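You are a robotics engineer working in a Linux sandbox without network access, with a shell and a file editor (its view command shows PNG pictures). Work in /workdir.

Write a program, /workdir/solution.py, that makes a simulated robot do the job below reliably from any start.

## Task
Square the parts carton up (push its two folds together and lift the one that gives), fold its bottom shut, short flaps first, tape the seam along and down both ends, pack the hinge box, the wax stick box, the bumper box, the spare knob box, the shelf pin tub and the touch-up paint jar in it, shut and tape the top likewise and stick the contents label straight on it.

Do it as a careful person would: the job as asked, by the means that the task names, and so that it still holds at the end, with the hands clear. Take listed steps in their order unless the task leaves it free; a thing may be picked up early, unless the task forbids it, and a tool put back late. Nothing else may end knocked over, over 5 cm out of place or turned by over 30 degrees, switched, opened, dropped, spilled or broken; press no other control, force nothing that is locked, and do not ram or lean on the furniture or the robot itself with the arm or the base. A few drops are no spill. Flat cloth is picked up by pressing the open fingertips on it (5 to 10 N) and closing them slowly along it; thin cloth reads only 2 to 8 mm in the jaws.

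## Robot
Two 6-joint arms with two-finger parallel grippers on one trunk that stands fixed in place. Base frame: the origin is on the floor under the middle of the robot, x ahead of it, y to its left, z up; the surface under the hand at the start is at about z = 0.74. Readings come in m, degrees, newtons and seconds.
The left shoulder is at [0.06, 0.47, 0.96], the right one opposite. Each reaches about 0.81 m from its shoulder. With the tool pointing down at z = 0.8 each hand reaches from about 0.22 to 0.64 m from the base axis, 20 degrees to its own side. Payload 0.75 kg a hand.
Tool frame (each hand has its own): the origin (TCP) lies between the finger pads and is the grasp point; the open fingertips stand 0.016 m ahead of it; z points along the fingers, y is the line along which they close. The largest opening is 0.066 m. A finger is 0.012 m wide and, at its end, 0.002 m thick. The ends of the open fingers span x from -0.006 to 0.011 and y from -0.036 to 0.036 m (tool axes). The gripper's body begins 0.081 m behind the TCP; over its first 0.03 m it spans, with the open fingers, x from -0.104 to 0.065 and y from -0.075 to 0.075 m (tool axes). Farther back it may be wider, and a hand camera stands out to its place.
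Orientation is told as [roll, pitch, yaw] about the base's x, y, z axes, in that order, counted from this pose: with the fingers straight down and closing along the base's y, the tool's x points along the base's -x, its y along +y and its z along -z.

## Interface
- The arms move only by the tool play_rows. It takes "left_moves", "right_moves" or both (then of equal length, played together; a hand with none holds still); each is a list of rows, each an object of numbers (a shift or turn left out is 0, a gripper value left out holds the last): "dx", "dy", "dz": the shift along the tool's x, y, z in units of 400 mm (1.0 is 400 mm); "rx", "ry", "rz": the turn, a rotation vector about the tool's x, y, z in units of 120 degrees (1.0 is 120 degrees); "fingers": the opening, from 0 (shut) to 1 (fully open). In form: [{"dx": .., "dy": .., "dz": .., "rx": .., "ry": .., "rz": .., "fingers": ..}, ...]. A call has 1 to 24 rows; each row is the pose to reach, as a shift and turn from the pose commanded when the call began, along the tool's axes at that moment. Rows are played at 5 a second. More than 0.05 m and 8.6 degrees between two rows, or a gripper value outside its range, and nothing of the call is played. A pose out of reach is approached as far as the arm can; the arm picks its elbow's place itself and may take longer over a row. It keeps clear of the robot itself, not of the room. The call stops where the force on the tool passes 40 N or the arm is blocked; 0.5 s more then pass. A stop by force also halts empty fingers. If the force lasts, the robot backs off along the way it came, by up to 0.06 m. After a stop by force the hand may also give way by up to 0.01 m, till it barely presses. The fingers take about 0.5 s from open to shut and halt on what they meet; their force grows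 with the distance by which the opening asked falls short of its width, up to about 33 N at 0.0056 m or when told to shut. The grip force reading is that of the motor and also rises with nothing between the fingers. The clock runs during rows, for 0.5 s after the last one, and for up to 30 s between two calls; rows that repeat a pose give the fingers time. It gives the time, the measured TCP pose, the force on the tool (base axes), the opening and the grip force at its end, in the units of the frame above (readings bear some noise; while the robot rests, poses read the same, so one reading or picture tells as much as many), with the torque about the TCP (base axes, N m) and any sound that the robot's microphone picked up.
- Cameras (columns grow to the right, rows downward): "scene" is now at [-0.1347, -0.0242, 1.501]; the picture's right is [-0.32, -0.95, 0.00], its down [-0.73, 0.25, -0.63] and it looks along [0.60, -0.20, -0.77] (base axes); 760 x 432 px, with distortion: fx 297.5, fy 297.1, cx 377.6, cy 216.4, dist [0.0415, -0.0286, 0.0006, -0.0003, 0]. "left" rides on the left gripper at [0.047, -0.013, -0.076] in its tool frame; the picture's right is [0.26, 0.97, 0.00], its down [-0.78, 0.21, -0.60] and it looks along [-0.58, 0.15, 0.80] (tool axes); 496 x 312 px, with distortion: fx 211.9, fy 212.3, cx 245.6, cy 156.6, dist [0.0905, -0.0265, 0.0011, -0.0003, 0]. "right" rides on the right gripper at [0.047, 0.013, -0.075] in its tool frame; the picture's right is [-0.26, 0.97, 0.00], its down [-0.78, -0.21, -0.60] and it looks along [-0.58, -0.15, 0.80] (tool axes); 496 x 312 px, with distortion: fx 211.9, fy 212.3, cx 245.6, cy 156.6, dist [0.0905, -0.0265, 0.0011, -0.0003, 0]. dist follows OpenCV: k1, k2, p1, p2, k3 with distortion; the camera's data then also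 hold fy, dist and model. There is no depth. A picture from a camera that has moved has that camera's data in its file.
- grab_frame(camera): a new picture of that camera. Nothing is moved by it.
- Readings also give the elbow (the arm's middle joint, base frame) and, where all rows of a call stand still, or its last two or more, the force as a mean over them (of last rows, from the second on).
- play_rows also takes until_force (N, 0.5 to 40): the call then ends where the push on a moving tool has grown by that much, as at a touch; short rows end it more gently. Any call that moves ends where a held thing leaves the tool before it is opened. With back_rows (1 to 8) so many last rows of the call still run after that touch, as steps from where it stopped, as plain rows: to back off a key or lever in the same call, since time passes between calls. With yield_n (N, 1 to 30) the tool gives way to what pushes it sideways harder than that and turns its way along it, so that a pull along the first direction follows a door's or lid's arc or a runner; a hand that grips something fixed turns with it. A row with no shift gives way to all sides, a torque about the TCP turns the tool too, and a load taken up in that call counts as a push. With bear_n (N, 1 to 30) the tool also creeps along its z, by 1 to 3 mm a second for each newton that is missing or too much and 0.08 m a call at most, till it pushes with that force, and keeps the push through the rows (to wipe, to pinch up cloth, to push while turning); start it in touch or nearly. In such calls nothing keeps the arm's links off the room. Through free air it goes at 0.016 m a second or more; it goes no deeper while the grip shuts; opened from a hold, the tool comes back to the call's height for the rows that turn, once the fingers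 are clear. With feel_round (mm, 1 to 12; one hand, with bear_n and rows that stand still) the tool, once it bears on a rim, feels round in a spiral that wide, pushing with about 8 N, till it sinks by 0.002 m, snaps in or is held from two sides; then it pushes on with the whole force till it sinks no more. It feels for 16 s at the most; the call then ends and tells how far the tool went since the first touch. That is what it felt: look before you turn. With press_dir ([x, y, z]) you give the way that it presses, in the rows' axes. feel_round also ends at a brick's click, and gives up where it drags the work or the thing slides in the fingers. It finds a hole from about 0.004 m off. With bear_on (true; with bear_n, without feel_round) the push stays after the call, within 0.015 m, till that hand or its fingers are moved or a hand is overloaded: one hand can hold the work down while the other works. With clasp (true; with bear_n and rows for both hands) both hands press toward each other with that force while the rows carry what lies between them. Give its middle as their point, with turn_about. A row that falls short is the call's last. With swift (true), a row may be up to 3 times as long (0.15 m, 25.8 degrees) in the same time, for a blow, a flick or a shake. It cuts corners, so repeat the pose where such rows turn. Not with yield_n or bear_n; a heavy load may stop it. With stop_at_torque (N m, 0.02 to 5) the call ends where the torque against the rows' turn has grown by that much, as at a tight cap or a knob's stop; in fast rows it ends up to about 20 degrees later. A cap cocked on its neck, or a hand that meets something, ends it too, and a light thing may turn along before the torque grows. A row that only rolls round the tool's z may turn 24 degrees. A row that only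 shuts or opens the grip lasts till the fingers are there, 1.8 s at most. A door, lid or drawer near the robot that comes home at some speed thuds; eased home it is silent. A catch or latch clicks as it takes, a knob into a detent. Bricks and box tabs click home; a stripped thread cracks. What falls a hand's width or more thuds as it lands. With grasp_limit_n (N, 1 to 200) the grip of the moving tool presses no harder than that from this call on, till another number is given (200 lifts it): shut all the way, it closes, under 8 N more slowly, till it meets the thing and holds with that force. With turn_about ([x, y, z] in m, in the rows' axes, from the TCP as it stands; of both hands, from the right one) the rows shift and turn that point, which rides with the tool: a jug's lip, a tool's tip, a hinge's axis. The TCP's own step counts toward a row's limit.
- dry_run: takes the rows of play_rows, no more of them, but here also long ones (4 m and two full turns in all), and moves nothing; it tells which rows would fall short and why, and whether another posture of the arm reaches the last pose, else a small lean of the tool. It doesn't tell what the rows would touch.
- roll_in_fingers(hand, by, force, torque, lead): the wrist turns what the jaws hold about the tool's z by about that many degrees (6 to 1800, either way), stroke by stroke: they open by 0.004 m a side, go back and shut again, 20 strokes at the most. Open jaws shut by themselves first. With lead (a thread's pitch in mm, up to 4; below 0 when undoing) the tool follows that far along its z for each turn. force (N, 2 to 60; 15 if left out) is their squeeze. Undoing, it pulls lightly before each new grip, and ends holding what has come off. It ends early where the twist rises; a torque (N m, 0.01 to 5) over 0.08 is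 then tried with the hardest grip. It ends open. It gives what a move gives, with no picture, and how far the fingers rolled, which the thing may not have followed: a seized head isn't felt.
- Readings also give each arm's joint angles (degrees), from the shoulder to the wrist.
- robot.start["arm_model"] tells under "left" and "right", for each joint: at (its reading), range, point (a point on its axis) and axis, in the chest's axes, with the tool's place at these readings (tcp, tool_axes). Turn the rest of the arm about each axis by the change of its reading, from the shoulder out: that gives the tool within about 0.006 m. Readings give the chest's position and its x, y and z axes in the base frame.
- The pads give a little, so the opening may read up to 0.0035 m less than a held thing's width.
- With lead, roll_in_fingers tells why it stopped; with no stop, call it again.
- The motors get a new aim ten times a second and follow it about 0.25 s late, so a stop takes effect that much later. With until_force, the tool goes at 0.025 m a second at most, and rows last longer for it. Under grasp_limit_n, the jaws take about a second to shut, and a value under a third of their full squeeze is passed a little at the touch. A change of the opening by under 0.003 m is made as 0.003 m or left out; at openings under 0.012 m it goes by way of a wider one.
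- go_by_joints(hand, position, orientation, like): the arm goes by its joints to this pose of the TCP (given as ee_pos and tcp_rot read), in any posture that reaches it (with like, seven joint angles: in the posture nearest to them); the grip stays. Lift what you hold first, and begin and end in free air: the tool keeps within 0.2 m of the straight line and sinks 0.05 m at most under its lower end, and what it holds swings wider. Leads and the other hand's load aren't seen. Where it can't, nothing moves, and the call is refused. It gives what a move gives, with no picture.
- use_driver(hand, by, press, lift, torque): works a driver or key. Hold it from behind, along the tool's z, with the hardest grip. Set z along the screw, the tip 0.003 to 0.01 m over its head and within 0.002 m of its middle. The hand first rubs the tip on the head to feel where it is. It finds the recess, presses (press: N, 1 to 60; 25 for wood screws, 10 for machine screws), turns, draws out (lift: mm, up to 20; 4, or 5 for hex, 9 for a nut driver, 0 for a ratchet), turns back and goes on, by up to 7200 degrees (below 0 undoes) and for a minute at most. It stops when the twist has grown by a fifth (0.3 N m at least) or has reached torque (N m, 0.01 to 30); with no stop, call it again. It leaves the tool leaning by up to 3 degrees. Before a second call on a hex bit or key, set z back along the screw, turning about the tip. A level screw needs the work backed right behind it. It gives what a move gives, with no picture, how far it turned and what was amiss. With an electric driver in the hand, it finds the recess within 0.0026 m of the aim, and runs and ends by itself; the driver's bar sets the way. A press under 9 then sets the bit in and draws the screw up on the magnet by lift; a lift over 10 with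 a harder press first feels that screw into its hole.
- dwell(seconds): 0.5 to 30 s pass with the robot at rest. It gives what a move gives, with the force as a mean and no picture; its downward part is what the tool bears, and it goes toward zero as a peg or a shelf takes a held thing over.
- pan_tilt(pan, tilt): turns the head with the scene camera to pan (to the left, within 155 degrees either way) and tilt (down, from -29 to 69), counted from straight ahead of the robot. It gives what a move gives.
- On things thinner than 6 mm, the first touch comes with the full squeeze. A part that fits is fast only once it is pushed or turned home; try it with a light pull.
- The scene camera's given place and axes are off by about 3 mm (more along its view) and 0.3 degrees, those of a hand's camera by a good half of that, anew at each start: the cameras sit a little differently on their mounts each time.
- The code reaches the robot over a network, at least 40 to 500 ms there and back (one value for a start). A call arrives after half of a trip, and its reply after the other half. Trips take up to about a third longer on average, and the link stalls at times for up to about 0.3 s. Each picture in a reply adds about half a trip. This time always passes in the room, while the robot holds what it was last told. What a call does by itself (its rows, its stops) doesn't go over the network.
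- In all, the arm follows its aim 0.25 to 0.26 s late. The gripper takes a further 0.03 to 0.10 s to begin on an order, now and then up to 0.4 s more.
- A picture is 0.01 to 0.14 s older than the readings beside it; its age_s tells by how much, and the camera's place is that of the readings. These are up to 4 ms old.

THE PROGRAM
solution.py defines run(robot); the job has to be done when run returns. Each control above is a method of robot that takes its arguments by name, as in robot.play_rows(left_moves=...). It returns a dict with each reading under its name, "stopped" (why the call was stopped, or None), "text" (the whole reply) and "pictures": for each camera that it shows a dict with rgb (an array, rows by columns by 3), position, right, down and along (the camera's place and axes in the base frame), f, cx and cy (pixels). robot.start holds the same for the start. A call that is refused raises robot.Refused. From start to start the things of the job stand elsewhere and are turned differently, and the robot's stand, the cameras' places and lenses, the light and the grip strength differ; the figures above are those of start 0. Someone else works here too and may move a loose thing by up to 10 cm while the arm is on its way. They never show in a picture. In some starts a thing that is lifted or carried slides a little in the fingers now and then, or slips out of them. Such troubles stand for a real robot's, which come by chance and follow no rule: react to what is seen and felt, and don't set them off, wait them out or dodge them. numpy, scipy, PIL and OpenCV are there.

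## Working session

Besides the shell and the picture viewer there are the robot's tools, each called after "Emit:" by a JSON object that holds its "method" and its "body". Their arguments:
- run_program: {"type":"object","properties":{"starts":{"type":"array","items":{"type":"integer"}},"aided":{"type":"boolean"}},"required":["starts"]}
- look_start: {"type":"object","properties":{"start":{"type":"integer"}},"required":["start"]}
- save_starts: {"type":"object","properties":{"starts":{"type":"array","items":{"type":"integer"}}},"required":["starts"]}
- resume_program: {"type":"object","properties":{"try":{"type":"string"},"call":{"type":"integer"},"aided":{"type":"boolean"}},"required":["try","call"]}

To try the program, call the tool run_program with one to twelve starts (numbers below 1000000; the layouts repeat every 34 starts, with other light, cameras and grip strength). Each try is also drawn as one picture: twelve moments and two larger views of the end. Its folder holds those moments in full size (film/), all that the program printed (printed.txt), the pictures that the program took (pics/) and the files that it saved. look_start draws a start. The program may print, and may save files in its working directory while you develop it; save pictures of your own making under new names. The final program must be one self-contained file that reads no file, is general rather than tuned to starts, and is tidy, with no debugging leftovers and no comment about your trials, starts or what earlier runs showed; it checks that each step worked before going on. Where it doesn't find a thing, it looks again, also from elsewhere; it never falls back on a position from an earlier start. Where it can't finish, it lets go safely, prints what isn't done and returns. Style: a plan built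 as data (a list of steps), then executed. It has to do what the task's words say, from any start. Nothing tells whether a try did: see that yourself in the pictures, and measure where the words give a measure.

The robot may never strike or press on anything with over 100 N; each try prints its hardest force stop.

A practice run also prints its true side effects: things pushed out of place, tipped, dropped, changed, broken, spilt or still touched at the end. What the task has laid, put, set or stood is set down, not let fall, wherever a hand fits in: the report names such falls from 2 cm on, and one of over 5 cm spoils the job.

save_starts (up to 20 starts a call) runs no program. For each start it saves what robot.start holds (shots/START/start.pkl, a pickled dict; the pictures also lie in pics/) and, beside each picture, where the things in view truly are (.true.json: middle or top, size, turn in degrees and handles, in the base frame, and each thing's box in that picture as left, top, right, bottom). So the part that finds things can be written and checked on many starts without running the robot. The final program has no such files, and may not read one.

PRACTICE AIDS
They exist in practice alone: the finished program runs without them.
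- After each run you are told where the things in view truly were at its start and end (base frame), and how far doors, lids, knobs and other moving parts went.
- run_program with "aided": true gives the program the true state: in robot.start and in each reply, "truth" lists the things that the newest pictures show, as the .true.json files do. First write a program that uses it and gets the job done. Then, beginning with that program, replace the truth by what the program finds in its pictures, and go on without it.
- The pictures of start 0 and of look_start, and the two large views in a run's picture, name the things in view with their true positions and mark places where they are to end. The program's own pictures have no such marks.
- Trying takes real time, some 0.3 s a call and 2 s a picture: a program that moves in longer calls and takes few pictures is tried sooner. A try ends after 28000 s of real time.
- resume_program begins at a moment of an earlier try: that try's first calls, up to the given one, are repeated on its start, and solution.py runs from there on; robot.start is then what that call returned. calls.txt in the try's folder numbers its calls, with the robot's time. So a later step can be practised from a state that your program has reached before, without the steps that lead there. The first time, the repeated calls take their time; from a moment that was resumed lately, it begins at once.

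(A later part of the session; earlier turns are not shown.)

View /tmp/m0.png

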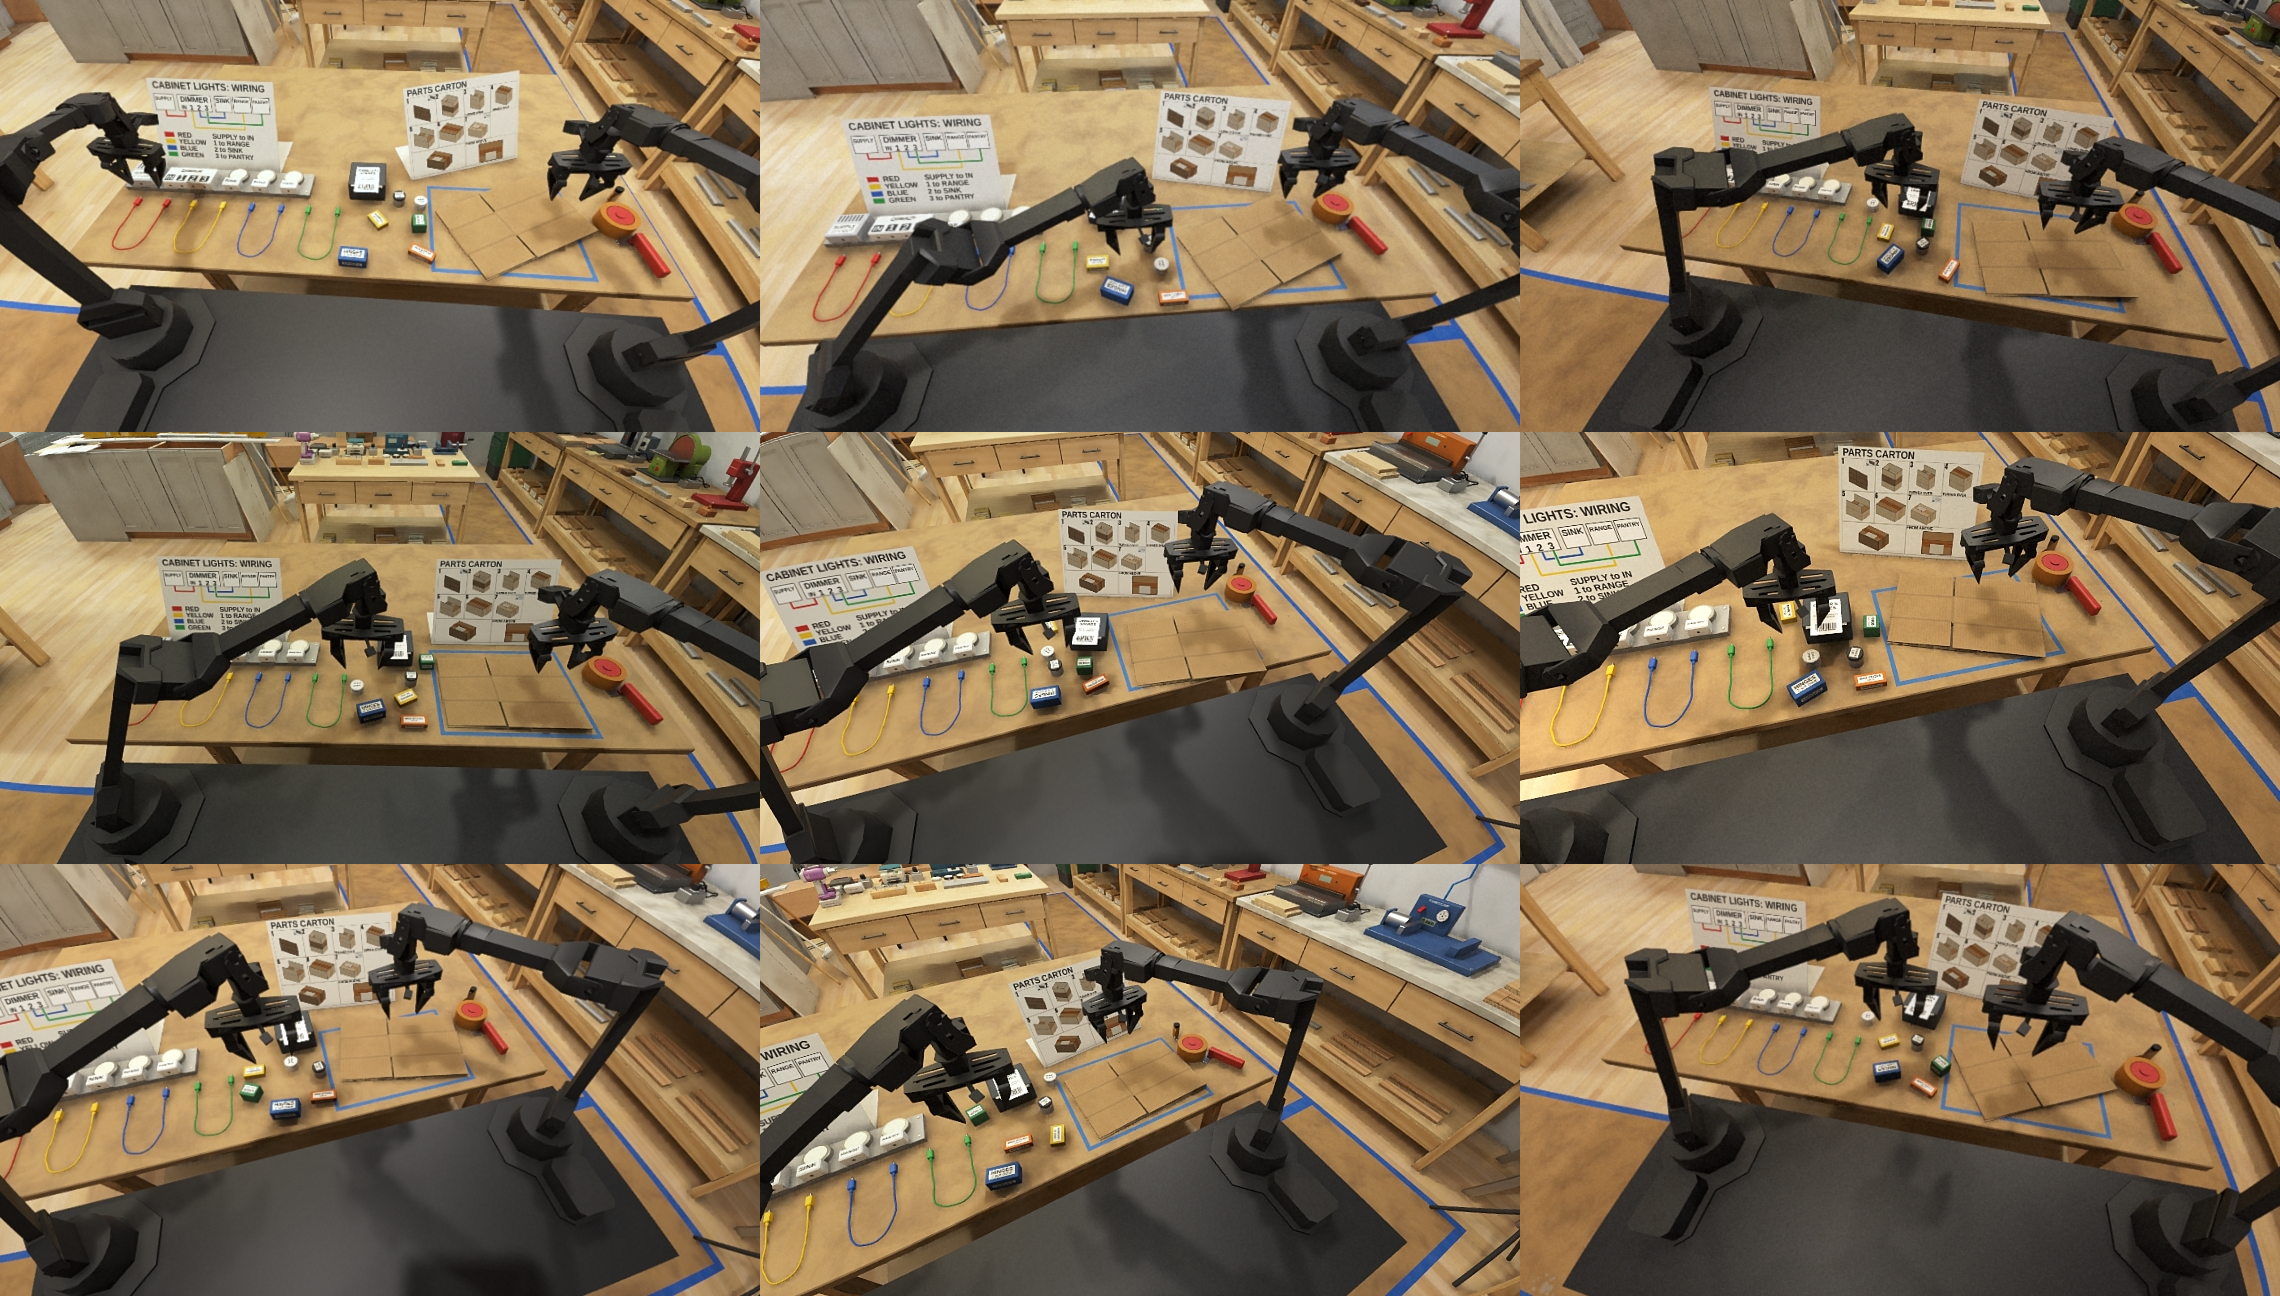

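View /tmp/m1.png

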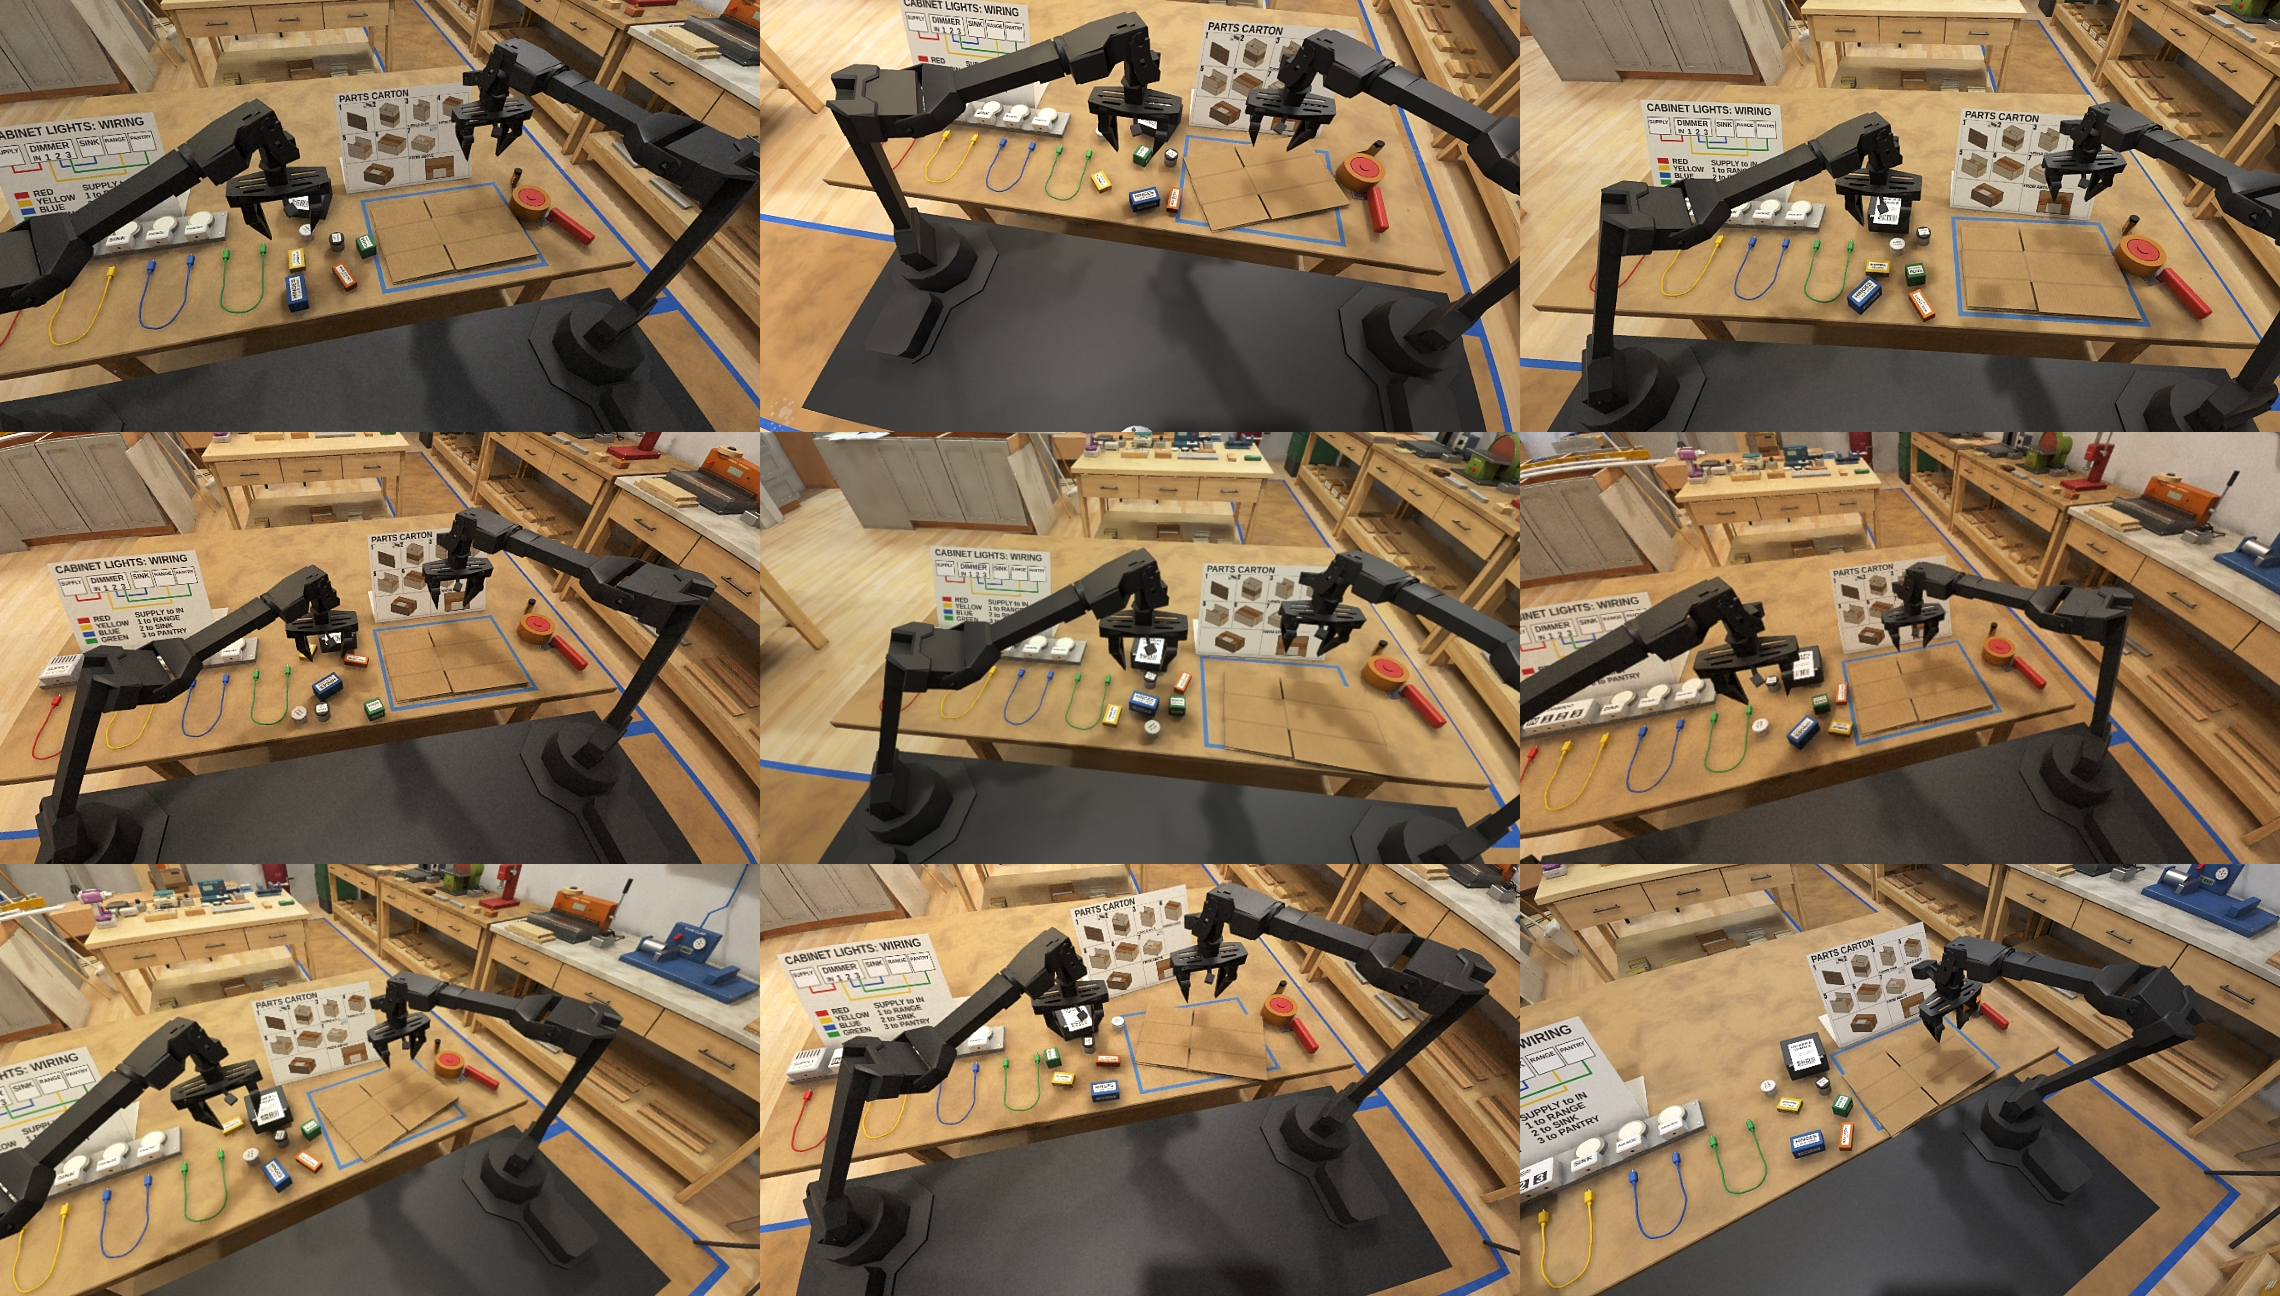

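```bash
cd /workdir; python3 -c "
import importlib.metadata as m
print([(d.metadata['Name'],d.version) for d in m.distributions()])"
cat > solution.py <<'E'
import numpy as np
from scipy.spatial.transform import Rotation as Rot
R0=np.diag([-1.,1,-1])
def rpy(r): return Rot.from_euler('xyz',r,degrees=True).as_matrix()@R0
def run(robot):
    print([a for a in dir(robot) if not a.startswith('_')])
    s=robot.start
    cmd={h:(np.array(s[h+'_ee_pos']),rpy(s[h+'_tcp_rot'])) for h in('left','right')}
    def go(h,p,R,f=None):
        p0,Ra=cmd[h]; p=np.array(p)
        d=Ra.T@(p-p0); rv=Rot.from_matrix(Ra.T@R).as_rotvec()
        n=int(max(np.linalg.norm(d)/0.04,np.degrees(np.linalg.norm(rv))/8,1))+1
        rows=[]
        for i in range(1,n+1):
            a=d*i/n/0.4; b=np.degrees(rv)*i/n/120
            rows.append(dict(dx=a[0],dy=a[1],dz=a[2],rx=b[0],ry=b[1],rz=b[2]))
        r=robot.play_rows(**{h+'_moves':rows})
        cmd[h]=(p,R)
        print(r['text']); print(list(r.keys()), list(r['pictures']))
        return r
    go('right',[0.60,-0.30,0.92],rpy([0,-40,0]))
    r=robot.grab_frame(camera='right'); print(r['text'])
    go('right',[0.58,-0.38,0.90],rpy([0,-40,0]))
    robot.grab_frame(camera='right')
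    go('right',[0.50,-0.68,0.88],rpy([0,25,0]))
    robot.grab_frame(camera='right')
    go('right',[0.42,-0.68,0.86],rpy([0,25,0]))
    robot.grab_frame(camera='right')
    go('right',[0.50,-0.58,0.82],rpy([0,-15,-90]))
    robot.grab_frame(camera='right')
    go('left',[0.50,0.02,0.88],rpy([0,0,0]))
    robot.grab_frame(camera='left')
    r=robot.pan_tilt(pan=-45,tilt=50); print(r['text'])
    robot.grab_frame(camera='scene')
    r=robot.dry_run(left_moves=[dict(dx=-1.0)]); print(r)
E
```

```text
[('opencv-python-headless', '4.12.0.88'), ('PyOpenGL', '3.1.10'), ('scipy', '1.16.1'), ('pillow', '12.3.0'), ('fsspec', '2024.12.0'), ('numpy', '2.3.5'), ('absl-py', '2.2.2'), ('glfw', '2.10.0'), ('mujoco', '3.10.0'), ('etils', '1.12.0'), ('typing_extensions', '4.15.0'), ('importlib_resources', '6.4.4'), ('zipp', '3.21.0')]
```

Emit:
{"method": "run_program", "body": {"starts": [0], "aided": true}}

```text
start 0: the program ran to its end; ended at 14 s after 15 calls; force stops 0; side effects: none; picture: runs/002_start0/film.png
truly, at the start (base frame, m): hinge box middle [0.308, 0.049, 0.76], turned 97.0 degrees; parts carton inside top [0.425, -0.26, 0.828], turned -90.0 degrees; wax stick box middle [0.345, -0.045, 0.751], turned -89.0 degrees; bumper box middle [0.424, 0.112, 0.75], turned 159.0 degrees; spare knob box middle [0.42, -0.045, 0.76], turned -89.0 degrees; shelf pin tub middle [0.502, 0.003, 0.757], turned 146.0 degrees; touch-up paint jar middle [0.414, 0.019, 0.761], turned -159.0 degrees; contents label middle [0.59, 0.005, 0.815], turned -90.0 degrees; parts carton front bottom flap middle [0.376, -0.26, 0.742], turned to 0.0 degrees (shut 90.0, open 0.0); parts carton left bottom flap middle [0.38, -0.225, 0.749], turned to 0.0 degrees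 (shut 90.0, open 0.0); parts carton back bottom flap middle [0.376, -0.43, 0.752], turned to 0.0 degrees (shut 90.0, open 0.0); parts carton left wall middle [0.47, -0.225, 0.749], turned to 2.0 degrees (shut 90.0, open 0.0); parts carton back wall middle [0.47, -0.43, 0.752], turned to 178.0 degrees (shut 90.0, open 0.0); parts carton left top flap middle [0.56, -0.225, 0.749], turned to 0.0 degrees (shut 90.0, open 0.0); parts carton front top flap middle [0.564, -0.26, 0.742], turned to 0.0 degrees (shut 90.0, open 0.0); parts carton back top flap middle [0.564, -0.43, 0.752], turned to 0.0 degrees (shut 90.0, open 0.0)
truly, at the end (base frame, m): parts carton middle [0.47, -0.26, 0.742], turned -90.0 degrees; hinge box middle [0.308, 0.049, 0.76], turned 97.0 degrees; parts carton inside top [0.425, -0.26, 0.828], turned -90.0 degrees; wax stick box middle [0.345, -0.045, 0.751], turned -89.0 degrees; bumper box middle [0.424, 0.112, 0.75], turned 159.0 degrees; spare knob box middle [0.42, -0.045, 0.76], turned -89.0 degrees; shelf pin tub middle [0.502, 0.003, 0.757], turned 146.0 degrees; touch-up paint jar middle [0.414, 0.019, 0.761], turned -159.0 degrees; contents label middle [0.59, 0.005, 0.815], turned -90.0 degrees; red tape gun middle [0.494, -0.681, 0.769], turned 10.0 degrees; parts carton back wall middle [0.47, -0.43, 0.752], turned to 178.0 degrees (shut 90.0, open 0.0); parts carton back top flap middle [0.564, -0.43, 0.752], turned to 0.0 degrees (shut 90.0, open 0.0); parts carton back bottom flap middle [0.376, -0.43, 0.752], turned to 0.0 degrees (shut 90.0, open 0.0); label feeder middle [0.616, 0.005, 0.777], turned -90.0 degrees; green plug middle [0.506, 0.172, 0.747], turned -90.0 degrees; green light lead middle [0.396, 0.22, 0.743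]
truly, parts that move: parts carton front bottom flap turns from 90 (shut) to 0 (open) degrees: 0 at the start, 0 to 0 on the way, 0 at the end; parts carton left bottom flap turns from 90 (shut) to 0 (open) degrees: 0 at the start, 0 to 0 on the way, 0 at the end; parts carton back bottom flap turns from 90 (shut) to 0 (open) degrees: 0 at the start, 0 to 0 on the way, 0 at the end; parts carton left wall turns from 90 (shut) to 0 (open) degrees: 2 at the start, 2 to 2 on the way, 2 at the end; parts carton back wall turns from 90 (shut) to 0 (open) degrees: 178 at the start, 178 to 178 on the way, 178 at the end; parts carton left top flap turns from 90 (shut) to 0 (open) degrees: 0 at the start, 0 to 0 on the way, 0 at the end; parts carton front top flap turns from 90 (shut) to 0 (open) degrees: 0 at the start, 0 to 0 on the way, 0 at the end; parts carton back top flap turns from 90 (shut) to 0 (open) degrees: 0 at the start, 0 to 0 on the way, 0 at the end
26, 0.742], 'size': [0.24, 0.101, 0.004], 'yaw': -90.0, 'tilt': 0, 'foot_top_z': [0.74, 0.743]}, {'name': 'hinge box', 'centre': [0.308, 0.049, 0.76], 'size': [0.078, 0.044, 0.04], 'yaw': 97.0, 'tilt': 0, 'foot_top_z': [0.74, 0.78]}, {'name': 'parts carton inside', 'top': [0.425, -0.26, 0.828], 'size': [0.228, 0.158], 'yaw': -90.0}, {'name': 'wax stick box', 'centre': [0.345, -0.045, 0.751], 'size': [0.075, 0.032, 0.022], 'yaw': -89.0, 'tilt': 0, 'foot_top_z': [0.74, 0.762]}, {'name': 'bumper box', 'centre': [0.424, 0.112, 0.75], 'size': [0.062, 0.04, 0.02], 'yaw': 159.0, 'tilt': 0, 'foot_top_z': [0.74, 0.76]}, {'name': 'spare knob box', 'centre': [0.42, -0.045, 0.76], 'size': [0.046, 0.042, 0.04], 'yaw': -89.0, 'tilt': 0, 'foot_top_z': [0.74, 0.78]}, {'name': 'shelf pin tub', 'centre': [0.502, 0.003, 0.757],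 'size': [0.041, 0.041, 0.034], 'yaw': 146.0, 'tilt': 0, 'foot_top_z': [0.74, 0.774]}, {'name': 'touch-up paint jar', 'centre': [0.414, 0.019, 0.761], 'size': [0.041, 0.041, 0.042], 'yaw': -159.0, 'tilt': 0, 'foot_top_z': [0.74, 0.782]}, {'name': 'contents label', 'centre': [0.59, 0.005, 0.815], 'size': [0.076, 0.114, 0.0], 'yaw': -90.0, 'tilt': 0, 'foot_top_z': [0.814, 0.816]}, {'name': 'red tape gun', 'centre': [0.494, -0.681, 0.769], 'size': [0.307, 0.125, 0.058], 'yaw': 10.0, 'tilt': 0, 'foot_top_z': [0.74, 0.798], 'handles': [[0.405, -0.714, 0.769]]}, {'name': 'parts carton back wall', 'centre': [0.47, -0.43, 0.752], 'moves': 'turns', 'axis': [-1.0, 0.0, 0.0], 'pivot': [0.47, -0.55, 0.75], 'now': 178.0, 'shut_open': [90.0, 0.0]}, {'name': 'parts carton back top flap', 'centre': [0.564, -0.43, 0.752], 'handles': [[0.599, -0.43, 0.752]], 'moves': 'turns', 'axis': [0.0, 1.0, 0.0], 'pivot': [0.521, -0.43, 0.752], 'now': 0.0, 'shut_open': [90.0, 0.0]}, {'name': 'parts carton back bottom flap', 'centre': [0.376, -0.43, 0.752], 'handles': [[0.341, -0.469, 0.752]], 'moves': 'turns', 'axis': [0.0, -1.0, 0.0], 'pivot': [0.419, -0.43, 0.752], 'now': 0.0, 'shut_open': [90.0, 0.0]}, {'name': 'label feeder', 'centre': [0.616, 0.005, 0.777], 'size': [0.12, 0.118, 0.075], 'yaw': -90.0, 'tilt': 0, 'foot_top_z': [0.74, 0.815]}, {'name': 'green plug', 'centre': [0.506, 0.172, 0.747], 'size': [0.014, 0.014, 0.048], 'yaw': -90.0, 'tilt': 90, 'foot_top_z': [0.74, 0.754]}, {'name': 'green light lead', 'centre': [0.396, 0.22, 0.743], 'corners': [[0.484, 0.172, 0.747], [0.484, 0.268, 0.747], [0.347, 0.259, 0.742], [0.338, 0.186, 0.742]], 'top_z': 0.747}], 'pictures': {}}
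```

```bash
cd /workdir; ls -R runs/002_start0; cat runs/002_start0/calls.txt | cut -c1-300; cut -c1-400 runs/002_start0/printed.txt | head -70
```

```text
runs/002_start0:
calls.txt
film
film.png
pics
printed.txt
solution.py

runs/002_start0/film:
00_0s.png
01_0s.png
02_6s.png
03_6s.png
04_6s.png
05_12s.png
06_12s.png
07_13s.png
08_13s.png
09_13s.png
10_14s.png
11_14s.png

runs/002_start0/pics:
000_left.json
000_left.png
000_right.json
000_right.png
000_scene.json
000_scene.png
002_right.json
002_right.png
004_right.json
004_right.png
007_right.json
007_right.png
009_right.json
009_right.png
011_right.json
011_right.png
014_left.json
014_left.png
016_scene.json
016_scene.png
1 2.0 s play_rows
2 2.0 s grab_frame
3 3.2 s play_rows
4 3.3 s grab_frame
5 5.7 s play_rows
6 5.7 s grab_frame
7 6.9 s play_rows
8 7.0 s grab_frame
9 10.2 s play_rows
10 10.3 s grab_frame
11 11.9 s play_rows
12 11.9 s grab_frame
13 13.3 s pan_tilt
14 13.4 s grab_frame
15 13.5 s dry_run
['Refused', 'start']
time_s: 2.0
left_ee_pos: [0.2896, 0.0182, 1.0553]
left_tcp_rot: [0.7, 0.3, 0.0]
left_contact_force: [-0.1, 0.8, -0.2]
left_ft_torque: [-0.06, -0.02, 0.03]
left_opening: 0.0659
left_grip_force: 0.1
left_joint angles: [63.1, 35.2, 0.0, 38.5, 0.0, 107.1, 63.0]
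left_elbow: [0.1599, 0.273, 1.1711]
right_ee_pos: [0.5952, -0.2995, 0.9209]
right_tcp_rot: [0.0, -39.3, -0.2]
right_contact_force: [-12.2, -4.5, 0.7]
right_ft_torque: [-0.11, 0.18, -0.11]
right_opening: 0.0659
right_grip_force: 0.0
right_joint angles: [22.7, 23.7, 0.0, 93.1, -29.8, 29.5, 44.5]
right_elbow: [0.2219, -0.4019, 1.2111]
right joints allow a turn about the tool's z of: [130.0, -220.0]
chest position: [-0.0002, 0.0001, 0.96]
chest axes: [[1.0, 0.0, 0.0], [0.0, 1.0, 0.0], [0.0, 0.0, 1.0]]
head pan, tilt: [-18.5, 50.8]
['stopped', 'text', 'time_s', 'left_ee_pos', 'left_tcp_rot', 'left_contact_force', 'left_ft_torque', 'left_opening', 'left_grip_force', 'left_joint angles', 'left_elbow', 'right_ee_pos', 'right_tcp_rot', 'right_contact_force', 'right_ft_torque', 'right_opening', 'right_grip_force', 'right_joint angles', 'right_elbow', "right joints allow a turn about the tool's z of", 'chest position', 'chest axes
taken
time_s: 3.2
left_ee_pos: [0.2896, 0.0183, 1.0553]
left_tcp_rot: [0.7, 0.3, 0.0]
left_contact_force: [0.0, 0.6, -1.2]
left_ft_torque: [-0.07, -0.02, 0.01]
left_opening: 0.0659
left_grip_force: 0.0
left_joint angles: [63.1, 35.2, 0.0, 38.5, 0.0, 107.1, 63.0]
left_elbow: [0.1599, 0.273, 1.1711]
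right_ee_pos: [0.5805, -0.3783, 0.8871]
right_tcp_rot: [-0.3, -38.5, 0.1]
right_contact_force: [12.6, 3.8, -3.0]
right_ft_torque: [-0.15, 0.17, -0.03]
right_opening: 0.0659
right_grip_force: 0.2
right_joint angles: [13.1, 21.0, 0.0, 104.7, -27.2, 18.5, 36.2]
right_elbow: [0.2189, -0.4331, 1.2189]
right joints allow a turn about the tool's z of: [140.0, -210.0]
chest position: [-0.0002, 0.0001, 0.96]
chest axes: [[1.0, 0.0, 0.0], [0.0, 1.0, 0.0], [0.0, 0.0, 1.0]]
head pan, tilt: [-18.5, 50.8]
['stopped', 'text', 'time_s', 'left_ee_pos', 'left_tcp_rot', 'left_contact_force', 'left_ft_torque', 'left_opening', 'left_grip_force', 'left_joint angles', 'left_elbow', 'right_ee_pos', 'right_tcp_rot', 'right_contact_force', 'right_ft_torque', 'right_opening', 'right_grip_force', 'right_joint angles', 'right_elbow', "right joints allow a turn about the tool's z of", 'chest position', 'chest axes
time_s: 5.7
left_ee_pos: [0.2896, 0.0183, 1.0554]
left_tcp_rot: [0.7, 0.3, 0.0]
left_contact_force: [-0.5, 0.4, -0.6]
left_ft_torque: [-0.07, -0.04, -0.01]
left_opening: 0.0659
left_grip_force: 0.0
left_joint angles: [63.1, 35.2, 0.0, 38.5, 0.0, 107.1, 63.0]
left_elbow: [0.1599, 0.273, 1.1711]
right_ee_pos: [0.4997, -0.6775, 0.8797]
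right_tcp_rot: [1.0, 24.7, 0.3]
right_contact_force: [-19.7, 7.9, -0.2]
right_ft_torque: [0.01, -0.11, -0.01]
right_opening: 0.0659
right_grip_force: 0.2
right_joint angles: [-21.9, 49.8, 0.0, 49.2, -8.4, 104.3, -22.4]
right_elbow: [0.3081, -0.5698, 1.1078]
right joints allow a turn about the tool's z of: [190.0, -150.0]
chest position: [-0.0002, 0.0001, 0.96]
chest axes: [[1.0, 0.0, 0.0], [0.0, 1.0, 0.0], [0.0, 0.0, 1.0]]
head pan, tilt: [-18.5, 50.8]
['stopped', 'text', 'time_s', 'left_ee_pos', 'left_tcp_rot', 'left_contact_force', 'left_ft_torque', 'left_opening', 'left_grip_force', 'left_joint angles', 'left_elbow', 'right_ee_pos', 'right_tcp_rot', 'right_contact_force', 'right_ft_torque', 'right_opening', 'right_grip_force', 'right_joint angles', 'right_elbow', "right joints allow a turn about the tool's z of", 'chest position', 'chest axes
time_s: 6.9
left_ee_pos: [0.2896, 0.0183, 1.0554]
```

```bash
cd /workdir; cat > mont.py <<'E'
import sys
from PIL import Image, ImageDraw
# usage: mont.py out cols scale files...
out,cols,sc=sys.argv[1],int(sys.argv[2]),float(sys.argv[3])
ims=[Image.open(f).convert('RGB') for f in sys.argv[4:]]
w=max(int(i.width*sc) for i in ims);h=max(int(i.height*sc) for i in ims)
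W=Image.new('RGB',(w*cols,h*((len(ims)+cols-1)//cols)))
for k,(i,f) in enumerate(zip(ims,sys.argv[4:])):
    i=i.resize((int(i.width*sc),int(i.height*sc)),Image.LANCZOS); ImageDraw.Draw(i).text((3,3),f.split('/')[-1],fill=(255,255,0))
    W.paste(i,(w*(k%cols),h*(k//cols)))
W.save(out)
E
P=runs/002_start0/pics; python3 mont.py /tmp/a.png 2 2 $P/002_right.png $P/004_right.png $P/007_right.png $P/009_right.png $P/011_right.png $P/014_left.png
```

```text
(no output)
```

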